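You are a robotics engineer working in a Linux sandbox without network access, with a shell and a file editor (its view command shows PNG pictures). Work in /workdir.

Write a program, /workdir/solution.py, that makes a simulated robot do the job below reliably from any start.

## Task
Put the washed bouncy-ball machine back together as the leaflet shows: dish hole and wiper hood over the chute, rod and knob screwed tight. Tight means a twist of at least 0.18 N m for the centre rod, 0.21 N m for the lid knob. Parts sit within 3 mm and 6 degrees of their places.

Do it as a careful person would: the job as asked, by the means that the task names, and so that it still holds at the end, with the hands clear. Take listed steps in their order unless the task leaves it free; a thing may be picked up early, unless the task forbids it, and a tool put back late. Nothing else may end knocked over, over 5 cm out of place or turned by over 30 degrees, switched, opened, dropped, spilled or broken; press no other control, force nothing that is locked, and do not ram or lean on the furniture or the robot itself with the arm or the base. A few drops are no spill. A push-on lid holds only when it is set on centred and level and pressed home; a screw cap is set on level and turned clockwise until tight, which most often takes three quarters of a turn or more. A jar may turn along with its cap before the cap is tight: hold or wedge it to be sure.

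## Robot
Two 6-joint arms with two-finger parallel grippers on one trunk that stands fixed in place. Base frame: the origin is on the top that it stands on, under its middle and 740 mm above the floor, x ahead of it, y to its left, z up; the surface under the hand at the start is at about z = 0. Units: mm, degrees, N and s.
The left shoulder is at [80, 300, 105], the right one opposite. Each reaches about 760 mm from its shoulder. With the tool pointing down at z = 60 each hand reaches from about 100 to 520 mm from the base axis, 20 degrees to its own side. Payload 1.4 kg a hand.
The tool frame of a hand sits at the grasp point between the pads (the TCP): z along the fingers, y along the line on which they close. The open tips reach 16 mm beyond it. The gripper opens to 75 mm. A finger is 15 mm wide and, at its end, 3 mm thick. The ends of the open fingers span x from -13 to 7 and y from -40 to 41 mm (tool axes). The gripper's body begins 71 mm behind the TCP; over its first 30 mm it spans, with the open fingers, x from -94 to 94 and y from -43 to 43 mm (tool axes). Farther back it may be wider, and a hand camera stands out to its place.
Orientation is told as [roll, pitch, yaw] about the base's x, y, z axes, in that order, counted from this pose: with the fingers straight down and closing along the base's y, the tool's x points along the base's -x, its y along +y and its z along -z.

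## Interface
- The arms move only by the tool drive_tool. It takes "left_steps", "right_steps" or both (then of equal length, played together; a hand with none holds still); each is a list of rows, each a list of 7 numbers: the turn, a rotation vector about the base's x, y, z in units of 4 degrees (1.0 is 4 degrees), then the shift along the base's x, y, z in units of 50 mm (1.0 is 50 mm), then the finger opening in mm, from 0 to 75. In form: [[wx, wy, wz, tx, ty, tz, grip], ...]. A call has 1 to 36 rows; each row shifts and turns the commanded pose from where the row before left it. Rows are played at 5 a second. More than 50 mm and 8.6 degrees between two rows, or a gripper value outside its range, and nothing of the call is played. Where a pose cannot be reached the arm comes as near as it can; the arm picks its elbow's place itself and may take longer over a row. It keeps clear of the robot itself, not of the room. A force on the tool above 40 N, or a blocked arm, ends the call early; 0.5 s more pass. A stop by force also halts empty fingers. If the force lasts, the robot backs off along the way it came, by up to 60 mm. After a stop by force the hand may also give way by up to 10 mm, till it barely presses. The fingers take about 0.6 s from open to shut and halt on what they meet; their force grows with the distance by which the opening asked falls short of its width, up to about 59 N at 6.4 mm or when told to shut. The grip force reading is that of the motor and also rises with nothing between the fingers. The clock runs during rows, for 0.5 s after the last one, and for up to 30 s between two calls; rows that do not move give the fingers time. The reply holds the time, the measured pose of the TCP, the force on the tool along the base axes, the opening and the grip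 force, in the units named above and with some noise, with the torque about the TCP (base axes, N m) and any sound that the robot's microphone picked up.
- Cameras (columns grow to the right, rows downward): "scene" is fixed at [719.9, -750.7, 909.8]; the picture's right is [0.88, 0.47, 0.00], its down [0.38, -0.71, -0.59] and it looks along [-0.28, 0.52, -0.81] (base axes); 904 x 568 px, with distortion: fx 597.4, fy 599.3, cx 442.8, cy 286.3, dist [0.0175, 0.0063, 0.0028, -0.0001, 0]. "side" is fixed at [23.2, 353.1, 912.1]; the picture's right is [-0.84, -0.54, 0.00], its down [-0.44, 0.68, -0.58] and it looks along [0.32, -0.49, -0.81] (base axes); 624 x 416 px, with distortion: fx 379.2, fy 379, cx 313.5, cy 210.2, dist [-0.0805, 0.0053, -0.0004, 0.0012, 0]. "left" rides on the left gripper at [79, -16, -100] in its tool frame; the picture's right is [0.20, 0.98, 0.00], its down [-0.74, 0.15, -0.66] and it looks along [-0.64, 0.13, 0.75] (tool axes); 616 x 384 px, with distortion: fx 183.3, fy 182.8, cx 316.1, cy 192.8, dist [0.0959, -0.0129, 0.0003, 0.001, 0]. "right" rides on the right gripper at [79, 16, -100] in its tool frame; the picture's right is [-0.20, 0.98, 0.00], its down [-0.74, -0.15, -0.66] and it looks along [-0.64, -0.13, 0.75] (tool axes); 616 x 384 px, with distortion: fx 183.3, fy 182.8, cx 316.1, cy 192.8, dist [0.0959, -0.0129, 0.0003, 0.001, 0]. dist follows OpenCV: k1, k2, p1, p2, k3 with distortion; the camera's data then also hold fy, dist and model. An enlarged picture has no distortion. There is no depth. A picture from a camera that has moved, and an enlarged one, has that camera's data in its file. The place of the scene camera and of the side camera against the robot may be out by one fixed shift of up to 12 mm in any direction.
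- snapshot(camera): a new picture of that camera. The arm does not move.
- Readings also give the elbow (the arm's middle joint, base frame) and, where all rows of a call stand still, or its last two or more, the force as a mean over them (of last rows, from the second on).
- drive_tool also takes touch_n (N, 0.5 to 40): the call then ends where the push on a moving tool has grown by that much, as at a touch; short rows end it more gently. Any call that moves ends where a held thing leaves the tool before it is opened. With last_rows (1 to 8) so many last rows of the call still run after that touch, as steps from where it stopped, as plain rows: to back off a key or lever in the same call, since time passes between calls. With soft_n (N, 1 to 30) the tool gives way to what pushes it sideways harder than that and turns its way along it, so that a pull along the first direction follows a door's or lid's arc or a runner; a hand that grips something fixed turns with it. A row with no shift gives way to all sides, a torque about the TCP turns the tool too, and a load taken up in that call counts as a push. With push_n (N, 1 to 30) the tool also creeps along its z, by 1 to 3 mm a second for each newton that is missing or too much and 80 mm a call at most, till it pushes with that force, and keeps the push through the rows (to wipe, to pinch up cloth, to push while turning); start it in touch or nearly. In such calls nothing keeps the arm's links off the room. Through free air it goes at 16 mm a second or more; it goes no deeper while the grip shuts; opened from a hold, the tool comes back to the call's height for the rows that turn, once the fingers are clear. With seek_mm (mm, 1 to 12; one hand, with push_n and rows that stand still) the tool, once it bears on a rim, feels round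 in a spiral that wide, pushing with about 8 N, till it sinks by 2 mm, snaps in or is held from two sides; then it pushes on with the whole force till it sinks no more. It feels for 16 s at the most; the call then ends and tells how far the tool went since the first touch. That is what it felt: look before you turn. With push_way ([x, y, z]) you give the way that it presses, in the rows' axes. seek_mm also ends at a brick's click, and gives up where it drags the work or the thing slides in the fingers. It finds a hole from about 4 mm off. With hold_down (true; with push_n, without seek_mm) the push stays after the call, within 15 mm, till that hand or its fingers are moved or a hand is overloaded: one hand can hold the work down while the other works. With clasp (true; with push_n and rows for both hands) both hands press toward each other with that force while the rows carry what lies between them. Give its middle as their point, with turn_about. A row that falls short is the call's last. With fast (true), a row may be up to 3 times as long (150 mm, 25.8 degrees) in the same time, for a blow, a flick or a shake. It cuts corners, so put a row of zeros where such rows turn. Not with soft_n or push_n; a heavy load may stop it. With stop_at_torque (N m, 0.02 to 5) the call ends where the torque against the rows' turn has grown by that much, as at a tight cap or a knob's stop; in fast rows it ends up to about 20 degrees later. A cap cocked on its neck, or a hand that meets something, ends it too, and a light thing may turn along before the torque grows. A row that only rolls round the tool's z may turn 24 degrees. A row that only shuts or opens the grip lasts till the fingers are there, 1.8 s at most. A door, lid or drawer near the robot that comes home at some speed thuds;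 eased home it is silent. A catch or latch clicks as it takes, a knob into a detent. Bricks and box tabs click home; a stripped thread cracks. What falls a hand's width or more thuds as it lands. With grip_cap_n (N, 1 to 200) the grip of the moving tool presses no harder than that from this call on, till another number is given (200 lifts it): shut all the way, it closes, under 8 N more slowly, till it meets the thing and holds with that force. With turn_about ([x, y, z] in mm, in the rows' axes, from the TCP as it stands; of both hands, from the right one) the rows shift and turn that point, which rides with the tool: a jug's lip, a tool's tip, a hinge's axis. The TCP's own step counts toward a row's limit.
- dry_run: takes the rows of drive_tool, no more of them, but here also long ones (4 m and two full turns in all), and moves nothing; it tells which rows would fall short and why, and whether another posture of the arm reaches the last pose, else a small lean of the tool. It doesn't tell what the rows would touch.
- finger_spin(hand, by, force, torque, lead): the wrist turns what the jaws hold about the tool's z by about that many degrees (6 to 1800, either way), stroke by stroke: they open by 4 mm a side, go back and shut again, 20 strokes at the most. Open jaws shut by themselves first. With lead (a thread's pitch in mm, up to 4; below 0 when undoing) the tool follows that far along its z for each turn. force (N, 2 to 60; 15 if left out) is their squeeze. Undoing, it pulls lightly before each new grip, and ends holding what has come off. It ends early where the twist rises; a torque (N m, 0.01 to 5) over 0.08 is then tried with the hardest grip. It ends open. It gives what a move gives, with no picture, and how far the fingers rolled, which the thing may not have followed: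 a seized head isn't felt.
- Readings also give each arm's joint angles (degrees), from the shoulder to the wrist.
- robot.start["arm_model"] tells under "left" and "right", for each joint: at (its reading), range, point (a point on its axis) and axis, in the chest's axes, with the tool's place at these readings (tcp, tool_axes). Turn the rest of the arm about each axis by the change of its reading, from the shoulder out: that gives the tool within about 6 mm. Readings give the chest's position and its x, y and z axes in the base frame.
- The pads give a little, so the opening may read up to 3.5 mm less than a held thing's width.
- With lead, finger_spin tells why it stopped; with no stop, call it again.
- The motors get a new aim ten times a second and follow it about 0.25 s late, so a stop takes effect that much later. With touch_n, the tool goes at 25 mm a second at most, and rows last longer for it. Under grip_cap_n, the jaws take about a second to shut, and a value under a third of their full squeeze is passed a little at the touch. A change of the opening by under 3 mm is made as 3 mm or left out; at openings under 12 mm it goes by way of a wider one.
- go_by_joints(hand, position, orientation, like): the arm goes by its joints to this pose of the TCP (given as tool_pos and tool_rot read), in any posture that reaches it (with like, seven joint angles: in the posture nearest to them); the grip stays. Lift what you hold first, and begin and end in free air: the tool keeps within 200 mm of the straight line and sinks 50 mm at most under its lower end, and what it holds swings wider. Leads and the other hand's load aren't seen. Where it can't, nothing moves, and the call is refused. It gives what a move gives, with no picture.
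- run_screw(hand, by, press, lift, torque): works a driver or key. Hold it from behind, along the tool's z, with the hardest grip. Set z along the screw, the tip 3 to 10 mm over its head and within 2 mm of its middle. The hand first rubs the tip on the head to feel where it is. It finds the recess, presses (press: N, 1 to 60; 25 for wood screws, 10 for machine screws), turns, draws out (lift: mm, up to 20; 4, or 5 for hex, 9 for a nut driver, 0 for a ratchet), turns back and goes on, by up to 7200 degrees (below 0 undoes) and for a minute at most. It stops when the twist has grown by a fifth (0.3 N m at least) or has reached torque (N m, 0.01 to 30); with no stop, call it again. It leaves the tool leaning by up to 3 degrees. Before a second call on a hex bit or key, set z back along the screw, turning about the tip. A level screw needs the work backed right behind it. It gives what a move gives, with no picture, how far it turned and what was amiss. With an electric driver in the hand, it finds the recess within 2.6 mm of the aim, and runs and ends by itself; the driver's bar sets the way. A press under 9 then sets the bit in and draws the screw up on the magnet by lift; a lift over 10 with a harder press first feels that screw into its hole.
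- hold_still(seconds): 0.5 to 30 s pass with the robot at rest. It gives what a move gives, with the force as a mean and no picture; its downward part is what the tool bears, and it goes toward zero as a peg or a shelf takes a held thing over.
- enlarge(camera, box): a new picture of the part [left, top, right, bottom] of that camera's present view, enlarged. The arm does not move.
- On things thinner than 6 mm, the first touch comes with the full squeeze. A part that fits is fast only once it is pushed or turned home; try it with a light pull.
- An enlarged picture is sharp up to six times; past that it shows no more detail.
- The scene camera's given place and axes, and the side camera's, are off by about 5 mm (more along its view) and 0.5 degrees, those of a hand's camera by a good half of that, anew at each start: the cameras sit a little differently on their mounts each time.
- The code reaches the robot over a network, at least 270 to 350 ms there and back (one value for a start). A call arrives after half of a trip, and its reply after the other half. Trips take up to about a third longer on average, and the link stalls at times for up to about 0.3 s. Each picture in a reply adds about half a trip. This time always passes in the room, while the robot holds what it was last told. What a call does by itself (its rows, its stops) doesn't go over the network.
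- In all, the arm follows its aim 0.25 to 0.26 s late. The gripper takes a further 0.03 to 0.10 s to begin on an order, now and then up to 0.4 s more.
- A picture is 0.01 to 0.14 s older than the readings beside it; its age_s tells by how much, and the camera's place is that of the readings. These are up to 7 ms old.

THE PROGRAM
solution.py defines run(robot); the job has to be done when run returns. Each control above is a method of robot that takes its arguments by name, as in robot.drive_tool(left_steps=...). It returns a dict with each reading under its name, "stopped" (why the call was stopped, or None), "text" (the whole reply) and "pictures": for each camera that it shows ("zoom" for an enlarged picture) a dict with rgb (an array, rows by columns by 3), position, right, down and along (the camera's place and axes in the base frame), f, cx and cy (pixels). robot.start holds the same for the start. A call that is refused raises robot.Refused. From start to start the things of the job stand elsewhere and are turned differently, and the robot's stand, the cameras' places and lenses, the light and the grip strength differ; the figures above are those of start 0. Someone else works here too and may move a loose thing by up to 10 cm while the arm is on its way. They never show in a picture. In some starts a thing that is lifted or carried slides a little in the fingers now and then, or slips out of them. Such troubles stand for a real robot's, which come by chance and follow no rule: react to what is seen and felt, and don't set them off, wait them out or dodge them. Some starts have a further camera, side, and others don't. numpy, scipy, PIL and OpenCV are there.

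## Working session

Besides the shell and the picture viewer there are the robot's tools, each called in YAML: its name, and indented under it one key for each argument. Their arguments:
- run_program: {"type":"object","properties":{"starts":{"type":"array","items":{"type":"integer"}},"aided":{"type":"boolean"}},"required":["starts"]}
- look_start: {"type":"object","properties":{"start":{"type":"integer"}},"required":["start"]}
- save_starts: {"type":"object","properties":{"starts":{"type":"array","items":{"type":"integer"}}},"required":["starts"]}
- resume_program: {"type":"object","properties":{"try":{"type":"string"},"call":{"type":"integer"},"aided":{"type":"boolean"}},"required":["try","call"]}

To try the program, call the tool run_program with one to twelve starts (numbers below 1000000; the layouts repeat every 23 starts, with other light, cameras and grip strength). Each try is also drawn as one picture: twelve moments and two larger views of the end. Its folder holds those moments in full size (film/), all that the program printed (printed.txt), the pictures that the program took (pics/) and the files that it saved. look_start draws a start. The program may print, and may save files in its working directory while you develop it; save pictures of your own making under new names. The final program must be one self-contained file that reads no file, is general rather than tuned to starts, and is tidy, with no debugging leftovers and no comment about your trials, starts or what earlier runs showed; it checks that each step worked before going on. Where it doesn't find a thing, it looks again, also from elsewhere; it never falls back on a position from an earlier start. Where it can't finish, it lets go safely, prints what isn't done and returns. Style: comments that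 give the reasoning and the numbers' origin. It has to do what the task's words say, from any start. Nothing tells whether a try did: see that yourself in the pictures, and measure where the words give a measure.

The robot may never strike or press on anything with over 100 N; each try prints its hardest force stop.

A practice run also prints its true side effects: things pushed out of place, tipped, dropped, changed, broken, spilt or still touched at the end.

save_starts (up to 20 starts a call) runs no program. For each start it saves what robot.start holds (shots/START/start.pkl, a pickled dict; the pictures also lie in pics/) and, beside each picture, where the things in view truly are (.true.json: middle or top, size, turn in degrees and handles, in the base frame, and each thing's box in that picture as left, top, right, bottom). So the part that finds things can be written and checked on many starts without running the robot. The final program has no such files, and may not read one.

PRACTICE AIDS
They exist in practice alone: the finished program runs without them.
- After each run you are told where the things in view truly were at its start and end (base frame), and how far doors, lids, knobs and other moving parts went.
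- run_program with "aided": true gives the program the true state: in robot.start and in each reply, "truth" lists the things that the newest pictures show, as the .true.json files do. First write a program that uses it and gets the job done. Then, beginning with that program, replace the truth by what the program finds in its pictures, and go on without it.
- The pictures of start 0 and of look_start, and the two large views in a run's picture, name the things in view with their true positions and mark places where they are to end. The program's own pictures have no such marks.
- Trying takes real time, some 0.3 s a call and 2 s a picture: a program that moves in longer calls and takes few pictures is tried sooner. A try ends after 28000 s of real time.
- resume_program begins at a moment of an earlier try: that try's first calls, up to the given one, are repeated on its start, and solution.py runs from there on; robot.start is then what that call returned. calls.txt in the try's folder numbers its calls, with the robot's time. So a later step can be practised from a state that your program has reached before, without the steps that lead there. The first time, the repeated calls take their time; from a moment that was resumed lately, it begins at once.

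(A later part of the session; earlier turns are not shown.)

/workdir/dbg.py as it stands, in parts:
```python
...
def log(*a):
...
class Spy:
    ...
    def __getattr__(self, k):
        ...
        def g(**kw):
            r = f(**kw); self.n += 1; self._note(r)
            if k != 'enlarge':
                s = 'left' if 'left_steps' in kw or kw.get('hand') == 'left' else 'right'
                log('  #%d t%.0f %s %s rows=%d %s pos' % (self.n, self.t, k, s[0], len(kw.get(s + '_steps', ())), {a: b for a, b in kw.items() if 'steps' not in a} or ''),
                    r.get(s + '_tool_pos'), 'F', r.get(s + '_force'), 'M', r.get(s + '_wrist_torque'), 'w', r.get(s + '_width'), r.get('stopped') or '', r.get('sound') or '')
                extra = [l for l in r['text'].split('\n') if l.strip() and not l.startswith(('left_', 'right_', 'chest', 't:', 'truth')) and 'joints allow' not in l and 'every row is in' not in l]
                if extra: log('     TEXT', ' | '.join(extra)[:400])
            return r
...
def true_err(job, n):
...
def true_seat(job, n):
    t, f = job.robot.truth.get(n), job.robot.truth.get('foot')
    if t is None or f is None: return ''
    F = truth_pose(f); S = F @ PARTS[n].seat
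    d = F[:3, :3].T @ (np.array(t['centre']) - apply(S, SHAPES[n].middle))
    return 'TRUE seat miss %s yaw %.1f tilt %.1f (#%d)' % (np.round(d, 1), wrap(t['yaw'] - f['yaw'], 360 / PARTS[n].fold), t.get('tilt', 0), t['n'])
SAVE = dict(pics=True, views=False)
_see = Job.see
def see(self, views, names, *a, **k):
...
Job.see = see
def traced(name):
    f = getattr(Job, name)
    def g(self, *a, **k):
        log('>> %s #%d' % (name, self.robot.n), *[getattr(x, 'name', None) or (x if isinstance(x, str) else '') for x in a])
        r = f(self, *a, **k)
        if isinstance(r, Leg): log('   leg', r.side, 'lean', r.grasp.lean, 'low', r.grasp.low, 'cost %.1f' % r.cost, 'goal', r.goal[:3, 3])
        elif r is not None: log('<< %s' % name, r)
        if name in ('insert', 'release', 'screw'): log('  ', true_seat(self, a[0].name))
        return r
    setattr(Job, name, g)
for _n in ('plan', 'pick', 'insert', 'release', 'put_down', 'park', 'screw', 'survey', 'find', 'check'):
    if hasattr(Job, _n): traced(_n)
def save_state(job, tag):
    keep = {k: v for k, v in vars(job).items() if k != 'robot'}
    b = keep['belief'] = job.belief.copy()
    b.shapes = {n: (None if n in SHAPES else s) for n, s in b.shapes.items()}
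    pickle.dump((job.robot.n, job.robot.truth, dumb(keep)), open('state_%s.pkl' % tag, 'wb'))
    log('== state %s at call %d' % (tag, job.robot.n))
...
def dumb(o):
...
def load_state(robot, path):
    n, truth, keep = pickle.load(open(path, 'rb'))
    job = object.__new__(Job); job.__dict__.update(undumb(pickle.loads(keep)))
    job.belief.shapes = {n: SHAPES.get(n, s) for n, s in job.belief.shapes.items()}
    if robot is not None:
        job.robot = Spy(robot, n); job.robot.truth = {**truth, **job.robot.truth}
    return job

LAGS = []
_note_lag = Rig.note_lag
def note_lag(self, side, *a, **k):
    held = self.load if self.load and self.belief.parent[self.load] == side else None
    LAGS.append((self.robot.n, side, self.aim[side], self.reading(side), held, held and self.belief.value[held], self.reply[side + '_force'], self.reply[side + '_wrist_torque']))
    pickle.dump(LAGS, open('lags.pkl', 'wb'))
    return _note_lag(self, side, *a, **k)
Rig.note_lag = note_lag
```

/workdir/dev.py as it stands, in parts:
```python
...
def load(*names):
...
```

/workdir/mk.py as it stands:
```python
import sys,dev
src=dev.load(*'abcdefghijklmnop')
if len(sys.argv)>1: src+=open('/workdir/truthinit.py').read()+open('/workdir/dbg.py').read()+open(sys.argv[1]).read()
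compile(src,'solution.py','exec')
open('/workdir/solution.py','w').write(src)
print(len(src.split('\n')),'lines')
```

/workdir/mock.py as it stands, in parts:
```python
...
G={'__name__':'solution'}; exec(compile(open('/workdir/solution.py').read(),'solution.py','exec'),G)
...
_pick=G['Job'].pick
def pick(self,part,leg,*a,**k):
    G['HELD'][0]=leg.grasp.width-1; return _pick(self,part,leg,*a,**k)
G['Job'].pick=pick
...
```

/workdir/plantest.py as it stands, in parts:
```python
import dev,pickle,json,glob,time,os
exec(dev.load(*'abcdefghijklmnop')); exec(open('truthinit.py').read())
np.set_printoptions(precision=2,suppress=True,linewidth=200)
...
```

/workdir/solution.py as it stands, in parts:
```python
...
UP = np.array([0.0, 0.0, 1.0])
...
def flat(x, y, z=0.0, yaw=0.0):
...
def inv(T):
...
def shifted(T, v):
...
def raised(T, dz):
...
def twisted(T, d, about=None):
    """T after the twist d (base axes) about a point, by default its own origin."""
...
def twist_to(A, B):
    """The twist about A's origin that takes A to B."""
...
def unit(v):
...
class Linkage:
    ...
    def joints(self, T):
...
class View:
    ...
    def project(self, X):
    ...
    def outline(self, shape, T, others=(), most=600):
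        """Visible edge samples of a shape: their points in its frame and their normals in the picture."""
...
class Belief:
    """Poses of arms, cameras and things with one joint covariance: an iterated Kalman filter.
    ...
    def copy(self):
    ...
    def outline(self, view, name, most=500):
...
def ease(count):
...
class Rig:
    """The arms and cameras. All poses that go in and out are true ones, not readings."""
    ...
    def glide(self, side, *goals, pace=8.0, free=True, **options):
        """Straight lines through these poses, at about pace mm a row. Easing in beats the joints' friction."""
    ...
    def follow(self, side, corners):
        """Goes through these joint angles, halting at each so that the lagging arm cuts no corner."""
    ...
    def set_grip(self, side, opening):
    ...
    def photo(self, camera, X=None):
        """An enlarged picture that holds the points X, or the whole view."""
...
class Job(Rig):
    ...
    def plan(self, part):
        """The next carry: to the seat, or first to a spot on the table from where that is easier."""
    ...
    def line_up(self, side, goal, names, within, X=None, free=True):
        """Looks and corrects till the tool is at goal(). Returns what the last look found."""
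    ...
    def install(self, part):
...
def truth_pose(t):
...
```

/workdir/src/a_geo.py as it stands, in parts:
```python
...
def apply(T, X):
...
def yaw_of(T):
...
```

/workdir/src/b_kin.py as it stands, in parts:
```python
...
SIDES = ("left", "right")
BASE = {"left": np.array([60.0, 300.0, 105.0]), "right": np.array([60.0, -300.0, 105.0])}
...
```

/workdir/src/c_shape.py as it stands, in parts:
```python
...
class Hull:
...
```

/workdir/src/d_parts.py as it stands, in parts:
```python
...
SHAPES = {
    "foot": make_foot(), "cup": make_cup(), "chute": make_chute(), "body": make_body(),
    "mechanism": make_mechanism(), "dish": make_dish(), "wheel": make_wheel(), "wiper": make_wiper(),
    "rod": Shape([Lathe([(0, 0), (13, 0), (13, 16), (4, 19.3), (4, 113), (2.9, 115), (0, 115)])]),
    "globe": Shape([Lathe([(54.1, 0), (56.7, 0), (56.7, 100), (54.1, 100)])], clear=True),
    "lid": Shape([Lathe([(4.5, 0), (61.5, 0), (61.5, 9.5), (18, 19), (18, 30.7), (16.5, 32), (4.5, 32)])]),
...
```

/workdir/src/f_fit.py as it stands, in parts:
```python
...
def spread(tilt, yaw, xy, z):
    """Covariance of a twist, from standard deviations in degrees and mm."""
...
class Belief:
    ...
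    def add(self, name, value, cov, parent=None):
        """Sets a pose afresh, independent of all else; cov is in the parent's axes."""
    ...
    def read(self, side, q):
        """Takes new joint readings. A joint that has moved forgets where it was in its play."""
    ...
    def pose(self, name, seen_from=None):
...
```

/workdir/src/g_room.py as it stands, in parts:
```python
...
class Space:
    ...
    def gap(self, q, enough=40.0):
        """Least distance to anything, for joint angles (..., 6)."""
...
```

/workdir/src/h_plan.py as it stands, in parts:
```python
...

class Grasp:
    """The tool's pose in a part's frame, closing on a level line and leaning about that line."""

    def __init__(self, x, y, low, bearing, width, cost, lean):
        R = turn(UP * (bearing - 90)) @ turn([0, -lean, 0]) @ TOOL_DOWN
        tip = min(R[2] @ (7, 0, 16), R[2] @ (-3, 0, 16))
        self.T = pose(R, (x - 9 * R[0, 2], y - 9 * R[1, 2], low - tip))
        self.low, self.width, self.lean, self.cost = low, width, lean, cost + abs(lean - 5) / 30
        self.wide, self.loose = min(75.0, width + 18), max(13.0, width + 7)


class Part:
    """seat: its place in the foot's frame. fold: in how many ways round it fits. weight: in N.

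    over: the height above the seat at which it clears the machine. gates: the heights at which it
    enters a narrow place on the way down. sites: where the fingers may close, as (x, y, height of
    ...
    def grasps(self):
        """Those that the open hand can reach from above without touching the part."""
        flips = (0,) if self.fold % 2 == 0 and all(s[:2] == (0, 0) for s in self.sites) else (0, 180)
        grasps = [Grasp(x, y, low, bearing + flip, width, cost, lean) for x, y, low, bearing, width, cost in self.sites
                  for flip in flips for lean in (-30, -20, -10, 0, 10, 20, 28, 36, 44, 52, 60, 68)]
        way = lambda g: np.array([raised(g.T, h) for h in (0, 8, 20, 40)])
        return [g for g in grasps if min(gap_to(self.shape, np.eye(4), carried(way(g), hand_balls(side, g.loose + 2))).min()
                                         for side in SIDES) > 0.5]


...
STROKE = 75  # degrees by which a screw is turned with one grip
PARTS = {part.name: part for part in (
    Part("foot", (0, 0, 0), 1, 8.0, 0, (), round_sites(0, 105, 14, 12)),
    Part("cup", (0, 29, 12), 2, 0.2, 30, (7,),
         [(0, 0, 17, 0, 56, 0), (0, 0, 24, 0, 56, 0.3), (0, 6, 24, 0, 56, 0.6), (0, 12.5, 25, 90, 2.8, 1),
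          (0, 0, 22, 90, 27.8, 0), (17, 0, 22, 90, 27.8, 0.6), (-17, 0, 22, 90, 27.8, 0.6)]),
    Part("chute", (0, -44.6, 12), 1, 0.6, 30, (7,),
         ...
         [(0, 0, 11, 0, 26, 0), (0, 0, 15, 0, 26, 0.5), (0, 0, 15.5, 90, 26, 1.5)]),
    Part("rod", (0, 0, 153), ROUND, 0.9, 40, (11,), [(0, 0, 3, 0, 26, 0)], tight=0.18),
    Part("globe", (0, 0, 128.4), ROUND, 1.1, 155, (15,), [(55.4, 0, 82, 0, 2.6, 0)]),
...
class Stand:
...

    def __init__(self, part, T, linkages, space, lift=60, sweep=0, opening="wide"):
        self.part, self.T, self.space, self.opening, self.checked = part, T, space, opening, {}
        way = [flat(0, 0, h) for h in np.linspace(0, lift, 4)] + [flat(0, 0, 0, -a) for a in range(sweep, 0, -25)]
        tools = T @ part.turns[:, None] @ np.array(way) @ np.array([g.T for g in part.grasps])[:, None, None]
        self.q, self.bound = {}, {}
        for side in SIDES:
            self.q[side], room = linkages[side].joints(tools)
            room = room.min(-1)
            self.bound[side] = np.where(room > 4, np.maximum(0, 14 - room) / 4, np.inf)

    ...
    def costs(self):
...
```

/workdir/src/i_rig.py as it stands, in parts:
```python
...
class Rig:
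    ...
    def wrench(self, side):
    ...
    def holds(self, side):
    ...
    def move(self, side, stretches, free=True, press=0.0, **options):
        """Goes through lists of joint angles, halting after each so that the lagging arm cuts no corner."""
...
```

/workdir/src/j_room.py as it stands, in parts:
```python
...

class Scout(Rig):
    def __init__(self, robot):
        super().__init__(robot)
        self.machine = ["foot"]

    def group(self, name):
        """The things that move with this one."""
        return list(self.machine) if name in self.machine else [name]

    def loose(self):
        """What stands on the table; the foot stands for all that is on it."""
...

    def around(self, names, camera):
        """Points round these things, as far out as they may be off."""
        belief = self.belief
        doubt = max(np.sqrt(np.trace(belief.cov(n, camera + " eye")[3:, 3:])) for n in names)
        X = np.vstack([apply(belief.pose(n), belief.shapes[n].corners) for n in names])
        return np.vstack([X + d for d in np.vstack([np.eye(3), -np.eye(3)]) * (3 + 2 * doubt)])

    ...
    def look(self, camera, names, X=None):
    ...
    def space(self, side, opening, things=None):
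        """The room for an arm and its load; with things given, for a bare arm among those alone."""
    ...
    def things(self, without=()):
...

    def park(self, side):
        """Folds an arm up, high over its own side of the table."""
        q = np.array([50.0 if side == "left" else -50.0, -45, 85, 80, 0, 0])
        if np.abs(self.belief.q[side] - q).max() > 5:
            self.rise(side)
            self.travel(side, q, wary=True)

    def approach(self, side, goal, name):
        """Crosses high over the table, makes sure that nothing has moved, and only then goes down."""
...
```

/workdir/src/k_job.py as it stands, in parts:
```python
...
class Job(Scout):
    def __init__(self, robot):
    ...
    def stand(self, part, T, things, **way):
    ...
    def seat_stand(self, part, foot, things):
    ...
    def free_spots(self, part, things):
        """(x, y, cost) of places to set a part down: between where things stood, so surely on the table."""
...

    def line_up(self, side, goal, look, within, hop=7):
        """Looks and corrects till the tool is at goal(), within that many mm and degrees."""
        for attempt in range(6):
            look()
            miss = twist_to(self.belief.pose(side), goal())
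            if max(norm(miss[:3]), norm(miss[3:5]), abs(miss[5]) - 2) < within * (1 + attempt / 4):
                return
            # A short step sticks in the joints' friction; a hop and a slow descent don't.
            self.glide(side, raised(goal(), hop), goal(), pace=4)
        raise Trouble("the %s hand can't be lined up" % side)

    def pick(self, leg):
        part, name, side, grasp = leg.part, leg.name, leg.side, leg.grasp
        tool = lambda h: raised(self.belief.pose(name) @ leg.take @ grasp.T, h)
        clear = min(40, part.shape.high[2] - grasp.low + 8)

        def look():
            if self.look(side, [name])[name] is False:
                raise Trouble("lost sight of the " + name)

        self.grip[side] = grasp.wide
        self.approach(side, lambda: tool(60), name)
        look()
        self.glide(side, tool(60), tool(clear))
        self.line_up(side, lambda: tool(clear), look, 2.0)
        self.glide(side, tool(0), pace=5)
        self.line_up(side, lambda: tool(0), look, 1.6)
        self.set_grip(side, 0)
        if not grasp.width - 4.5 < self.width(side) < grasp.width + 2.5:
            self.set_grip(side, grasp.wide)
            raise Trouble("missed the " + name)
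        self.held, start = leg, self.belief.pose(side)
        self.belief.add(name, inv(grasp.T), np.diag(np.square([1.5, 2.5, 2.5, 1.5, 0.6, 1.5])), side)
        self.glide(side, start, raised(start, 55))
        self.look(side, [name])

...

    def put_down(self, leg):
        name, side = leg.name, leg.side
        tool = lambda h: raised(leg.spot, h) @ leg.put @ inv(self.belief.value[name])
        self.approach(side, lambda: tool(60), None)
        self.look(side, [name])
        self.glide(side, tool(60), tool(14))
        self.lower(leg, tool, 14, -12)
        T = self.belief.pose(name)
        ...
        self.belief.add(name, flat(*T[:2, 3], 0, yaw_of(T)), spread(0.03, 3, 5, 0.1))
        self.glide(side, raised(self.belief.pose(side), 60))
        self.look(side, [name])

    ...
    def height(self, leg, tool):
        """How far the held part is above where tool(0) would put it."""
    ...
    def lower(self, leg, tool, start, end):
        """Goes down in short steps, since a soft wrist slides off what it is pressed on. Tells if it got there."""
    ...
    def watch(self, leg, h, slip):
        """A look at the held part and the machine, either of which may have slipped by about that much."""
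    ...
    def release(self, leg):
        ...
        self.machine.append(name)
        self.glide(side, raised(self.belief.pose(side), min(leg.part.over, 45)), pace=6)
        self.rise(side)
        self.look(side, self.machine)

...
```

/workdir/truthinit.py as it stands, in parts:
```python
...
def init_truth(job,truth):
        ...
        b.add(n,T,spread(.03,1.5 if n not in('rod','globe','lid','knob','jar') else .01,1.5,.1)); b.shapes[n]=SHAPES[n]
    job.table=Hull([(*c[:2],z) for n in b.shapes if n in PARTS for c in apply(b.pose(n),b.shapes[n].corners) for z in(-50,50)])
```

```bash
cd /workdir; python3 - <<'E'
p='truthinit.py'; s=open(p).read()
s=s[:s.index('    job.table=')]
open(p,'w').write(s+'''    job.note_table()
''')
p='src/j_room.py'; s=open(p).read()
s=s.replace('''    def around(self''','''    def note_table(self):
        """Whatever lies between the things and the robot's bases is surely table."""
        X = np.vstack([apply(self.belief.pose(n), SHAPES[n].corners) for n in self.loose()] + list(BASE.values()))
        self.table = Hull([(x, y, z) for x, y, _ in X for z in (-100, 100)])

    def around(self''')
open(p,'w').write(s)
p='src/h_plan.py'; s=open(p).read()
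s=s.replace("[(0, 0, 3, 0, 26, 0)], tight","[(0, 0, 3, 0, 26, 0), (0, 0, 25, 0, 8, 0.5), (0, 0, 45, 0, 8, 1), (0, 0, 70, 0, 8, 1.5)], tight")
open(p,'w').write(s)
E
cat > pt.py <<'E'
import dev,pickle,json,glob,time,os
exec(dev.load(*'abcdefghijklmnop')); exec(open('truthinit.py').read())
np.set_printoptions(precision=1,suppress=True,linewidth=200)
class R: pass
def job_at(S,name=None):
    r=R(); r.start=pickle.load(open(f'shots/{S}/start.pkl','rb'))
    tr={t['name']:t for f in glob.glob(f'shots/{S}/pics/*.true.json') for t in json.load(open(f))['things']}
    j=Job(r); init_truth(j,tr.values())
    for n,p in list(PARTS.items())[1:]:
        if n==name or name is None: break
        j.belief.add(n,p.seat,spread(1,1,1,1),'foot'); j.machine.append(n)
    return j
def desc(g): return '(%.0f,%.0f,z%g b%.0f l%d)'%(*(g.T[:2,3]+9*g.T[:2,2]),g.low,np.degrees(np.arctan2(g.T[1,1],g.T[0,1])),g.lean)
def why(j,st,side,g,k):
    sp=st.space(side,getattr(st.part.grasps[g],st.opening)); q=st.q[side][g,k]; full=sp.things; out={}
    sp.things={}; out['self/table']=sp.gap(q).min()
    for n in full:
        sp.things={n:full[n]}; d=sp.gap(q).min()
        if d<out['self/table']: out[n]=d
    sp.things=full
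    return {n:round(d) for n,d in out.items() if d<=2}
def show(S,name,which='both'):
    j=job_at(S,name); p=PARTS[name]; th=j.things([name]); print('==',S,name,j.belief.pose(name)[:2,3],round(yaw_of(j.belief.pose(name))),'foot',j.belief.pose('foot')[:2,3],round(yaw_of(j.belief.pose('foot'))),'spots',len(j.free_spots(p,th)))
    for lab,st in (('here',j.stand(p,j.belief.pose(name),th)),('seat',j.seat_stand(p,j.belief.pose('foot'),th))):
        if which not in('both',lab): continue
        ok=[(round(c,1),s[0]+desc(p.grasps[g])) for s,cs in st.costs().items() for g,c in enumerate(cs) if np.isfinite(c)]
        print(lab,len(ok),*[o[1] for o in sorted(ok)[:9]])
        if not ok:
            bad=[(s[0]+desc(p.grasps[g]),why(j,st,s,g,k)) for s in SIDES for g,k in zip(*np.nonzero(np.isfinite(st.bound[s])))]
            for b in sorted(bad,key=lambda b:-min(b[1].values()))[:5]: print('    ',*b)
E
cat > /tmp/t.py <<'E'
from pt import *
show(7,'body');show(10,'cup');show(18,'knob');show(14,'chute','seat');show(15,'wiper','here');show(15,'globe','here');show(19,'cup','here');show(0,'rod');show(5,'rod')
E
python3 - < /tmp/t.py
```

```text
== 7 body [616. 289.] 179 foot [305.4 223. ] -3 spots 8
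here 4 l(0,54,z76 b-90 l44) l(0,54,z76 b-90 l52) l(0,54,z76 b-90 l60) l(0,54,z76 b-90 l36)
seat 9 l(0,54,z76 b90 l36) l(0,54,z76 b90 l44) l(0,54,z76 b90 l52) l(0,54,z76 b90 l60) r(-54,0,z76 b180 l60) r(-54,25,z82 b180 l68) r(-54,25,z82 b180 l60) r(-54,-25,z82 b180 l52) l(0,54,z76 b90 l28)
== 10 cup [128. -79.] 149 foot [316.  -35.1] -91 spots 41
here 159 l(0,0,z17 b0 l10) l(0,0,z17 b0 l20) l(0,0,z17 b0 l28) l(0,0,z17 b0 l36) l(0,0,z17 b180 l10) l(0,0,z17 b180 l20) l(0,0,z17 b180 l28) l(0,0,z17 b180 l36) l(0,0,z24 b0 l10)
seat 5 l(0,12,z25 b90 l60) l(-17,0,z22 b90 l60) l(17,0,z22 b-90 l60) r(-17,0,z22 b90 l60) r(17,0,z22 b-90 l60)
== 18 knob [ 412. -457.] -86 foot [ 305. -220.] -90 spots 70
here 10 r(0,0,z7 b0 l28) r(0,0,z7 b0 l36) r(0,0,z7 b0 l0) r(0,0,z7 b0 l10) r(0,0,z7 b0 l20) r(0,0,z7 b0 l44) r(0,0,z7 b0 l-10) r(0,0,z7 b0 l-20) r(0,0,z7 b0 l-30)
seat 2 r(0,0,z7 b0 l68) r(0,0,z7 b0 l60)
== 14 chute [516.   6.] -41 foot [349.   13.7] 85 spots 34
seat 0
     l(0,-31,z8 b-90 l20) {'foot': 2}
     l(0,-31,z8 b-90 l28) {'foot': 2}
     r(0,-31,z8 b90 l20) {'foot': 2}
     r(0,-31,z8 b90 l28) {'foot': 2}
     l(0,0,z21 b0 l10) {'foot': -1}
== 15 wiper [ 623.6 -219. ] -90 foot [ 317.6 -200.6] -125 spots 58
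here 0
     r(0,0,z11 b180 l52) {'rod': 0}
     r(0,0,z15 b180 l52) {'rod': 0}
     r(0,0,z11 b180 l44) {'rod': -2}
     r(0,0,z15 b180 l44) {'rod': -2}
     r(0,0,z11 b180 l36) {'rod': -4}
== 15 globe [ 733. -410.] 12 foot [ 317.6 -200.6] -125 spots 62
here 0
== 19 cup [ 582. -129.] -52 foot [ 322.1 -132.1] 98 spots 38
here 0
     r(0,6,z24 b180 l36) {'leaflet': 0}
     l(17,0,z22 b-90 l52) {'knob': -3}
     l(-17,0,z22 b90 l52) {'knob': -3}
     r(0,6,z24 b0 l28) {'leaflet': -3}
     r(0,0,z17 b0 l36) {'leaflet': -4}
== 0 rod [ 643. -337.] -29 foot [ 293.1 -191.8] -118 spots 82
here 10 r(0,0,z25 b0 l44) r(0,0,z25 b0 l52) r(0,0,z45 b0 l44) r(0,0,z45 b0 l52) r(0,0,z45 b0 l60) r(0,0,z70 b0 l44) r(0,0,z70 b0 l52) r(0,0,z70 b0 l60) r(0,0,z70 b0 l68)
seat 28 l(0,0,z25 b0 l60) l(0,0,z25 b0 l68) l(0,0,z45 b0 l60) l(0,0,z45 b0 l68) l(0,0,z70 b0 l68) r(0,0,z25 b0 l44) r(0,0,z25 b0 l52) r(0,0,z25 b0 l60) r(0,0,z25 b0 l68)
== 5 rod [ 482. -415.] -52 foot [298.1 -91. ] -179 spots 75
here 28 r(0,0,z25 b0 l-10) r(0,0,z25 b0 l-20) r(0,0,z25 b0 l-30) r(0,0,z25 b0 l36) r(0,0,z25 b0 l44) r(0,0,z25 b0 l52) r(0,0,z45 b0 l-20) r(0,0,z45 b0 l-30) r(0,0,z45 b0 l20)
seat 35 l(0,0,z25 b0 l36) l(0,0,z25 b0 l44) l(0,0,z25 b0 l52) l(0,0,z25 b0 l60) l(0,0,z25 b0 l68) l(0,0,z45 b0 l44) l(0,0,z45 b0 l52) l(0,0,z45 b0 l60) l(0,0,z45 b0 l68)
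```

```bash
cd /workdir; python3 - <<'E'
p='src/j_room.py'; s=open(p).read()
s=s.replace('''    def park(self, side):
        """Folds an arm up, high over its own side of the table."""
        q = np.array([50.0 if side == "left" else -50.0, -45, 85, 80, 0, 0])
''','''    def wake(self):
        """Nothing is known of the table yet, so the hands first go straight up, above all but the leaflet."""
        for side in SIDES:
            T = self.belief.pose(side)
            out = unit((T[:3, 3] - BASE[side]) * [1, 1, 0])
            self.glide(side, twisted(T, np.r_[np.cross(out, UP) * 35, UP * (250 - T[2, 3])]), pace=15)
            self.follow(side, [self.belief.q[side], folded(side, 45)])

    def park(self, side):
        q = folded(side, 45)
''').replace('''class Scout(Rig)''','''def folded(side, outward):
    """An arm folded up high over its base, turned that far toward its own side."""
    return np.array([outward if side == "left" else -outward, -45.0, 85, 80, 0, 0])


class Scout(Rig)''')
open(p,'w').write(s)

p='dbg.py'; s=open(p).read()
a=s.index('_see = Job.see'); b=s.index('def traced')
s=s[:a]+'''_see = Scout.see
_fitted = Belief.fitted
LAST = {}
def fitted(self, views, names):
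    trial, sights = _fitted(self, views, names)
    LAST.update({s.thing: (s.match, len(s.pts)) for s in sights}); return trial, sights
Belief.fitted = fitted
def see(self, v, names, *a, **k):
    before = self.belief.copy(); t0 = time.process_time(); LAST.clear()
    if SAVE['views']:
        os.makedirs('v', exist_ok=True)
        b = before.copy(); b.shapes = {n: (None if n in SHAPES else s) for n, s in b.shapes.items()}
        open('v/%04d.pkl' % self.robot.n, 'wb').write(dumb((b, [dict(vars(v), smooth=None, fields={})], names, self.robot.truth)))
    out = _see(self, v, names, *a, **k)
    wide = k.get('keep') is False
    rel = true_seat(self, self.held.name) if self.held and 'foot' in names and not wide else ''
    if rel:
        d = twist_to(self.held.part.seat @ self.held.put, self.belief.pose(self.held.name, 'foot')); rel += ' BELIEF %s' % np.round(d[[3, 4, 5, 2, 0, 1]], 1)
    log(' see #%d %s %.1fs' % (self.robot.n, v.camera[:-4], time.process_time() - t0),
        '; '.join('%s%s %.2f/%d%s' % (n[:4], {True: '', False: '!!', None: '?'}[s], *LAST.get(n, (0, 0)), ' ' + true_err(self, n) if i < 1 and not rel and not wide else '') for i, (n, s) in enumerate(out.items()) if not wide or s is False or (s and LAST[n][0] < .5)), rel)
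    if SAVE['pics']:
        os.makedirs('o', exist_ok=True)
        im = np.clip(v.rgb[..., ::-1] * 1.0, 0, 255).astype(np.uint8)
        for b, col in ((before, (0, 0, 255)), (self.belief, (0, 255, 255))):
            for n in names:
                pts, _ = b.outline(v, n, 200)
                for u in v.project(apply(b.pose(n), pts))[0]:
                    cv2.circle(im, (int(u[0] * 16), int(u[1] * 16)), 9, col, -1, cv2.LINE_AA, 4)
        cv2.imwrite('o/%04d.jpg' % self.robot.n, im, [1, 85])
    return out
Scout.see = see
def traced(name):
    f = getattr(Job, name)
    def g(self, *a, **k):
        log('>> %s #%d' % (name, self.robot.n), *[getattr(x, 'name', None) or (x if isinstance(x, str) else '') for x in a])
        try: r = f(self, *a, **k)
        except Trouble as e:
            if not getattr(e, 'told', 0): log('!! TROUBLE in %s: %r' % (name, e)); e.told = 1
            raise
        if isinstance(r, Leg): log('   leg', r.side, 'lean', r.grasp.lean, 'low', r.grasp.low, 'w', r.grasp.width, 'to', 'seat' if r.spot is None else r.spot[:2, 3])
        elif r is not None and name != 'plan': log('<< %s' % name, r)
        if name in ('insert', 'release', 'screw'): log('  ', a[0].name, true_seat(self, a[0].name))
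        return r
    setattr(Job, name, g)
'''+s[s.index('for _n in ('):]
s=s.replace("('plan', 'pick', 'insert', 'release', 'put_down', 'park', 'screw', 'survey', 'find', 'check')","('plan', 'pick', 'insert', 'release', 'put_down', 'screw', 'survey', 'find', 'check', 'sway', 'approach', 'recover')")
s=s.replace("'TRUE seat miss %s yaw %.1f tilt %.1f (#%d)'","'TRUE %s yaw %.0f tilt %.0f (#%d)'")
a=s.index('LAGS = []')
s=s[:a]+'''LAGS = []
_note_lag = Rig.note_lag
def note_lag(self, side):
    held = self.held.name if self.holds(side) else None
    LAGS.append((self.robot.n, side, self.aim[side], self.belief.q[side], held, held and self.belief.value[held], self.wrench(side), self.lag[side]))
    pickle.dump(LAGS, open('lags.pkl', 'wb'))
    return _note_lag(self, side)
Rig.note_lag = note_lag
START = int(os.getcwd().split('start')[-1]) if 'start' in os.getcwd() else -1
def truth_find(self, name):
    log('>> FIND(truth)', name)
    for cam in self.lenses: self.photo(cam)
    T = truth_pose(self.robot.truth[name]); log('   moved by', (T - self.belief.pose(name))[:2, 3])
    self.belief.add(name, T, spread(.03, 2, 2, .1))
'''
s=s.replace("keep = {k: v for k, v in vars(job).items() if k != 'robot'}","keep = {k: v for k, v in vars(job).items() if k != 'robot'}\n    if job.held: keep['held'] = copy.copy(job.held); keep['held'].part = None")
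s=s.replace("    if robot is not None:\n        job.robot","    if job.held: job.held.part = PARTS[job.held.name]\n    if robot is not None:\n        job.robot")
s=s.replace("""log('  #%d t%.0f %s %s rows=%d %s pos' % (self.n, self.t, k, s[0],""","""log('  #%d t%.0f %s %s n%d %s' % (self.n, self.t, k[:4], s[0],""")
open(p,'w').write(s)
p='mock.py'; s=open(p).read()
s=s.replace('''def pick(self,part,leg,*a,**k):
    G['HELD'][0]=leg.grasp.width-1; return _pick(self,part,leg,*a,**k)''','''def pick(self,leg,*a,**k):
    G['HELD'][0]=leg.grasp.width-1; return _pick(self,leg,*a,**k)''')
open(p,'w').write(s)
E
cat > prog_aided.py <<'E'

Scout.find = truth_find
def screw_test(job, name):
    part = PARTS[name]; leg = job.plan(part); job.park(SIDES[leg.side == 'left']); job.pick(leg)
    side, b = leg.side, job.belief
    seat = lambda h, a=0: job.belief.pose('foot') @ raised(part.seat, h) @ leg.put @ flat(0, 0, 0, -a)
    tool = lambda h, a=0: seat(h, a) @ inv(job.belief.value[name])
    job.approach(side, lambda: tool(part.over), 'foot')
    job.watch(leg, part.over, 1.0)
    h = part.gates[0] + 5
    job.glide(side, tool(part.over), tool(h + 7), tool(h), pace=6)
    job.line_up(side, lambda: tool(h), lambda: job.watch(leg, h, 0.3), 0.7)
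    save_state(job, name + '_over')
    log('lower', job.lower(leg, tool, h, -3), job.height(leg, tool))
    job.watch(leg, 0, 0.5)
    save_state(job, name + '_on')
    h = job.height(leg, tool)
    for stroke in range(8):
        for a in range(15, STROKE + 1, 15):
            job.move(side, [job.joints(side, np.array([tool(h, x) for x in np.linspace(a - 12, a, 5)]))], free=False, press=part.weight + 2)
            if abs(job.wrench(side)[2]) > 0.5: break
        else: a = None
        job.photo('scene', job.around([name], 'scene')); log('   TRUTH', job.robot.truth[name], job.robot.truth['foot'])
        if a: break
        h = job.height(leg, tool)
        job.move(side, [job.joints(side, np.array([tool(h, STROKE)] * 2))], free=False, press=part.weight)
        job.set_grip(side, leg.grasp.wide)
        job.move(side, [job.joints(side, np.array([tool(h, x) for x in STROKE * (1 - ease(18))]))], free=False, press=part.weight)
        job.set_grip(side, 0)
    job.move(side, [job.joints(side, np.array([job.belief.pose(side)] * 2))], free=False, press=part.weight)
    job.set_grip(side, leg.grasp.wide); job.held = None
    job.glide(side, raised(job.belief.pose(side), 30))

def run(robot):
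    spy = Spy(robot)
    SAVE['views'] = True
    job = Job(spy)
    try:
        job.wake()
        for cam in job.lenses: job.photo(cam)
        init_truth(job, spy.truth.values())
        for side in SIDES:
            job.look(side, [side])
        for cam in job.lenses:
            job.see(job.photo(cam), job.loose())
        save_state(job, 'start')
        if START == 28:
            return screw_test(job, 'rod')
        for name, part in list(PARTS.items())[1:]:
            if name == 'rod': break
            job.install(part)
            save_state(job, name)
    except Exception:
        log(traceback.format_exc()); print('ERR', traceback.format_exc()[-150:])
E
python3 mk.py prog_aided.py; time python3 mock.py 5; tail -5 /tmp/mock/log.txt; sed -i 's/START == 28/START in (28, -1)/' solution.py;  python3 mock.py 5; tail -3 /tmp/mock/log.txt | cut -c1-200; python3 mk.py prog_aided.py
```

```text
1784 lines
ERR  ~^^^^^^^^^^^^^^^
  File "solution.py", line 1562, in insert
    raise Trouble("the %s doesn't go in" % name)
solution.Trouble: the cup doesn't go in

             ~^^^^^^^^^^^^^^^
  File "solution.py", line 1562, in insert
    raise Trouble("the %s doesn't go in" % name)
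solution.Trouble: the cup doesn't go in

ERR ^^^
  File "solution.py", line 1325, in travel
    raise Trouble("no free way for the %s arm" % side)
solution.Trouble: no free way for the right arm

    raise Trouble("no free way for the %s arm" % side)
solution.Trouble: no free way for the right arm

1784 lines
real	0m16.222s
user	0m17.810s
sys	0m1.700s
```

```bash
cd /workdir; grep -v "see #" /tmp/mock/log.txt | tail -32 | cut -c1-160
```

```text
== state start at call 14
>> plan #14 rod
   leg right lean 36 low 25 w 8 to seat
>> pick #14 rod
>> approach #14 right  rod
  #15 t20 driv r n20  [np.float64(477.8), np.float64(-411.8), np.float64(162.0)] F [0.1, 0.3, -0.4] M [0.01, 0.02, 0.01] w 26  
!! TROUBLE in approach: Trouble('no free way for the right arm')
Traceback (most recent call last):
  File "solution.py", line 1777, in run
    return screw_test(job, 'rod')
  File "solution.py", line 1733, in screw_test
    part = PARTS[name]; leg = job.plan(part); job.park(SIDES[leg.side == 'left']); job.pick(leg)
                                                                                   ~~~~~~~~^^^^^
  File "/workdir/mock.py", line 36, in pick
    G['HELD'][0]=leg.grasp.width-1; return _pick(self,leg,*a,**k)
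                                           ~~~~~^^^^^^^^^^^^^^^^^
  File "solution.py", line 1673, in g
    try: r = f(self, *a, **k)
             ~^^^^^^^^^^^^^^^
  File "solution.py", line 1461, in pick
    self.approach(side, lambda: tool(60), name)
    ~~~~~~~~~~~~~^^^^^^^^^^^^^^^^^^^^^^^^^^^^^^
  File "solution.py", line 1673, in g
    try: r = f(self, *a, **k)
             ~^^^^^^^^^^^^^^^
  File "solution.py", line 1371, in approach
    self.travel(side, self.joints(side, goal()))
    ~~~~~~~~~~~^^^^^^^^^^^^^^^^^^^^^^^^^^^^^^^^^
  File "solution.py", line 1325, in travel
    raise Trouble("no free way for the %s arm" % side)
solution.Trouble: no free way for the right arm
```

```bash
cd /workdir; python3 - <<'E'
p='src/h_plan.py'; s=open(p).read()
s=s.replace('''    def __init__(self, x, y, low, bearing, width, cost, lean):
''','''    def __init__(self, x, y, low, bearing, width, cost, lean, top):
''').replace('''        self.wide, self.loose = min(75.0, width + 18), max(13.0, width + 7)
''','''        self.wide, self.loose = min(75.0, width + 18), max(13.0, width + 7)
        # The empty hand comes and goes from above, but from the side where the part stands far above it.
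        self.away = UP * LIFT if top - low < 30 else UP * 20 - 45 * unit(R[:, 2] * [1, 1, 0])

    def off(self, share):
        return shifted(self.T, self.away * share)
''').replace('''class Grasp:''','''LIFT = 40  # mm that a hand goes straight up or down next to a part


class Grasp:''')
s=s.replace('''        grasps = [Grasp(x, y, low, bearing + flip, width, cost, lean) for x, y, low, bearing, width, cost in self.sites
                  for flip in flips for lean in (-30, -20, -10, 0, 10, 20, 28, 36, 44, 52, 60, 68)]
        way = lambda g: np.array([raised(g.T, h) for h in (0, 8, 20, 40)])''','''        grasps = [Grasp(x, y, low, bearing + flip, width, cost, lean, self.shape.high[2])
                  for x, y, low, bearing, width, cost in self.sites
                  for flip in flips for lean in (-30, -20, -10, 0, 10, 20, 28, 36, 44, 52, 60, 68)]
        way = lambda g: np.array([g.off(share) for share in (0, 0.2, 0.5, 1)])''')
s=s.replace("can reach from above without","can reach without").replace("(0, 0, 3, 0, 26, 0), (0, 0, 25","(0, 0, 5, 0, 26, 0), (0, 0, 25")
s=s.replace('''lift=60, sweep=0''','''lift=LIFT, sweep=0''').replace('''        tools = T @ part.turns[:, None] @ np.array(way) @ np.array([g.T for g in part.grasps])[:, None, None]
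''','''        tools = T @ part.turns[:, None] @ np.array([[step @ g.T for step in way] + [g.off(1)] for g in part.grasps])[:, None]
''')
open(p,'w').write(s)
p='src/k_job.py'; s=open(p).read()
a=s.index('        tool = lambda h: raised(self.belief.pose(name) @ leg.take'); b=s.index('        def look():')
s=s[:a]+'''        tool = lambda share: self.belief.pose(name) @ leg.take @ grasp.off(share)

'''+s[b:]
s=s.replace('''        self.approach(side, lambda: tool(60), name)
        look()
        self.glide(side, tool(60), tool(clear))
        self.line_up(side, lambda: tool(clear), look, 2.0)
''','''        self.approach(side, lambda: tool(1), name)
        self.line_up(side, lambda: tool(1), look, 2.0)
''').replace("raised(start, 55)","raised(start, LIFT)").replace("lambda: tool(60), None","lambda: tool(LIFT), None").replace("tool(60), tool(14)","tool(LIFT), tool(14)")
s=s.replace('''        self.glide(side, raised(self.belief.pose(side), 60))
''','''        self.withdraw(leg)
''').replace('''        self.glide(side, raised(self.belief.pose(side), min(leg.part.over, 45)), pace=6)
''','''        self.withdraw(leg)
''').replace('''    def put_down(''','''    def withdraw(self, leg):
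        self.glide(leg.side, self.belief.pose(leg.side) @ inv(leg.grasp.T) @ leg.grasp.off(1), pace=6)

    def put_down(''')
s=s.replace('''            self.glide(side, raised(goal(), hop), goal(), pace=4)''','''            self.glide(side, raised(goal(), 7), goal(), pace=4)''').replace(", within, hop=7)",", within)")
open(p,'w').write(s)
p='prog_aided.py'; s=open(p).read()
s=s.replace("job.glide(side, raised(job.belief.pose(side), 30))","job.withdraw(leg)")
open(p,'w').write(s)
E
python3 mk.py prog_aided.py; sed -i 's/START == 28/START in (28, -1)/' solution.py;  python3 mock.py 5; grep -v "see #" /tmp/mock/log.txt | sed -n '3,16p;$p' | cut -c1-160; python3 mk.py prog_aided.py
```

```text
1793 lines
  #3 t11 driv r n12  [np.float64(396.5), np.float64(-296.5), np.float64(250.0)] F [0.1, 0.3, -0.4] M [0.01, 0.02, 0.01] w 75.0  
  #4 t15 driv r n17  [np.float64(152.6), np.float64(-392.6), np.float64(359.7)] F [0.1, 0.3, -0.4] M [0.01, 0.02, 0.01] w 75.0  
== state start at call 14
>> plan #14 rod
   leg right lean 36 low 25 w 8 to seat
>> pick #14 rod
>> approach #14 right  rod
  #15 t20 driv r n19  [np.float64(441.8), np.float64(-384.7), np.float64(162.0)] F [0.1, 0.3, -0.4] M [0.01, 0.02, 0.01] w 26  
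  #20 t22 driv r n7  [np.float64(441.9), np.float64(-384.8), np.float64(62.1)] F [0.1, 0.3, -0.4] M [0.01, 0.02, 0.01] w 26  
  #22 t25 driv r n13  [np.float64(477.8), np.float64(-411.8), np.float64(42.1)] F [0.1, 0.3, -0.4] M [0.01, 0.02, 0.01] w 26  
  #24 t27 driv r n3  [np.float64(477.8), np.float64(-411.8), np.float64(42.1)] F [0.1, 0.3, -0.4] M [0.01, 0.02, 0.01] w 7  
  #25 t30 driv r n13  [np.float64(480.8), np.float64(-412.8), np.float64(86.3)] F [0.1, 0.3, -0.4] M [0.01, 0.02, 0.01] w 7  
>> approach #26 right  foot
  #27 t38 driv r n36  [np.float64(319.2), np.float64(-108.0), np.float64(231.1)] F [0.1, 0.3, -0.4] M [0.01, 0.02, 0.01] w 7  
  #124 t207 driv r n12  [np.float64(282.6), np.float64(-143.5), np.float64(129.8)] F [0.1, 0.3, -0.4] M [0.01, 0.02, 0.01] w 26.0  
1793 lines
```

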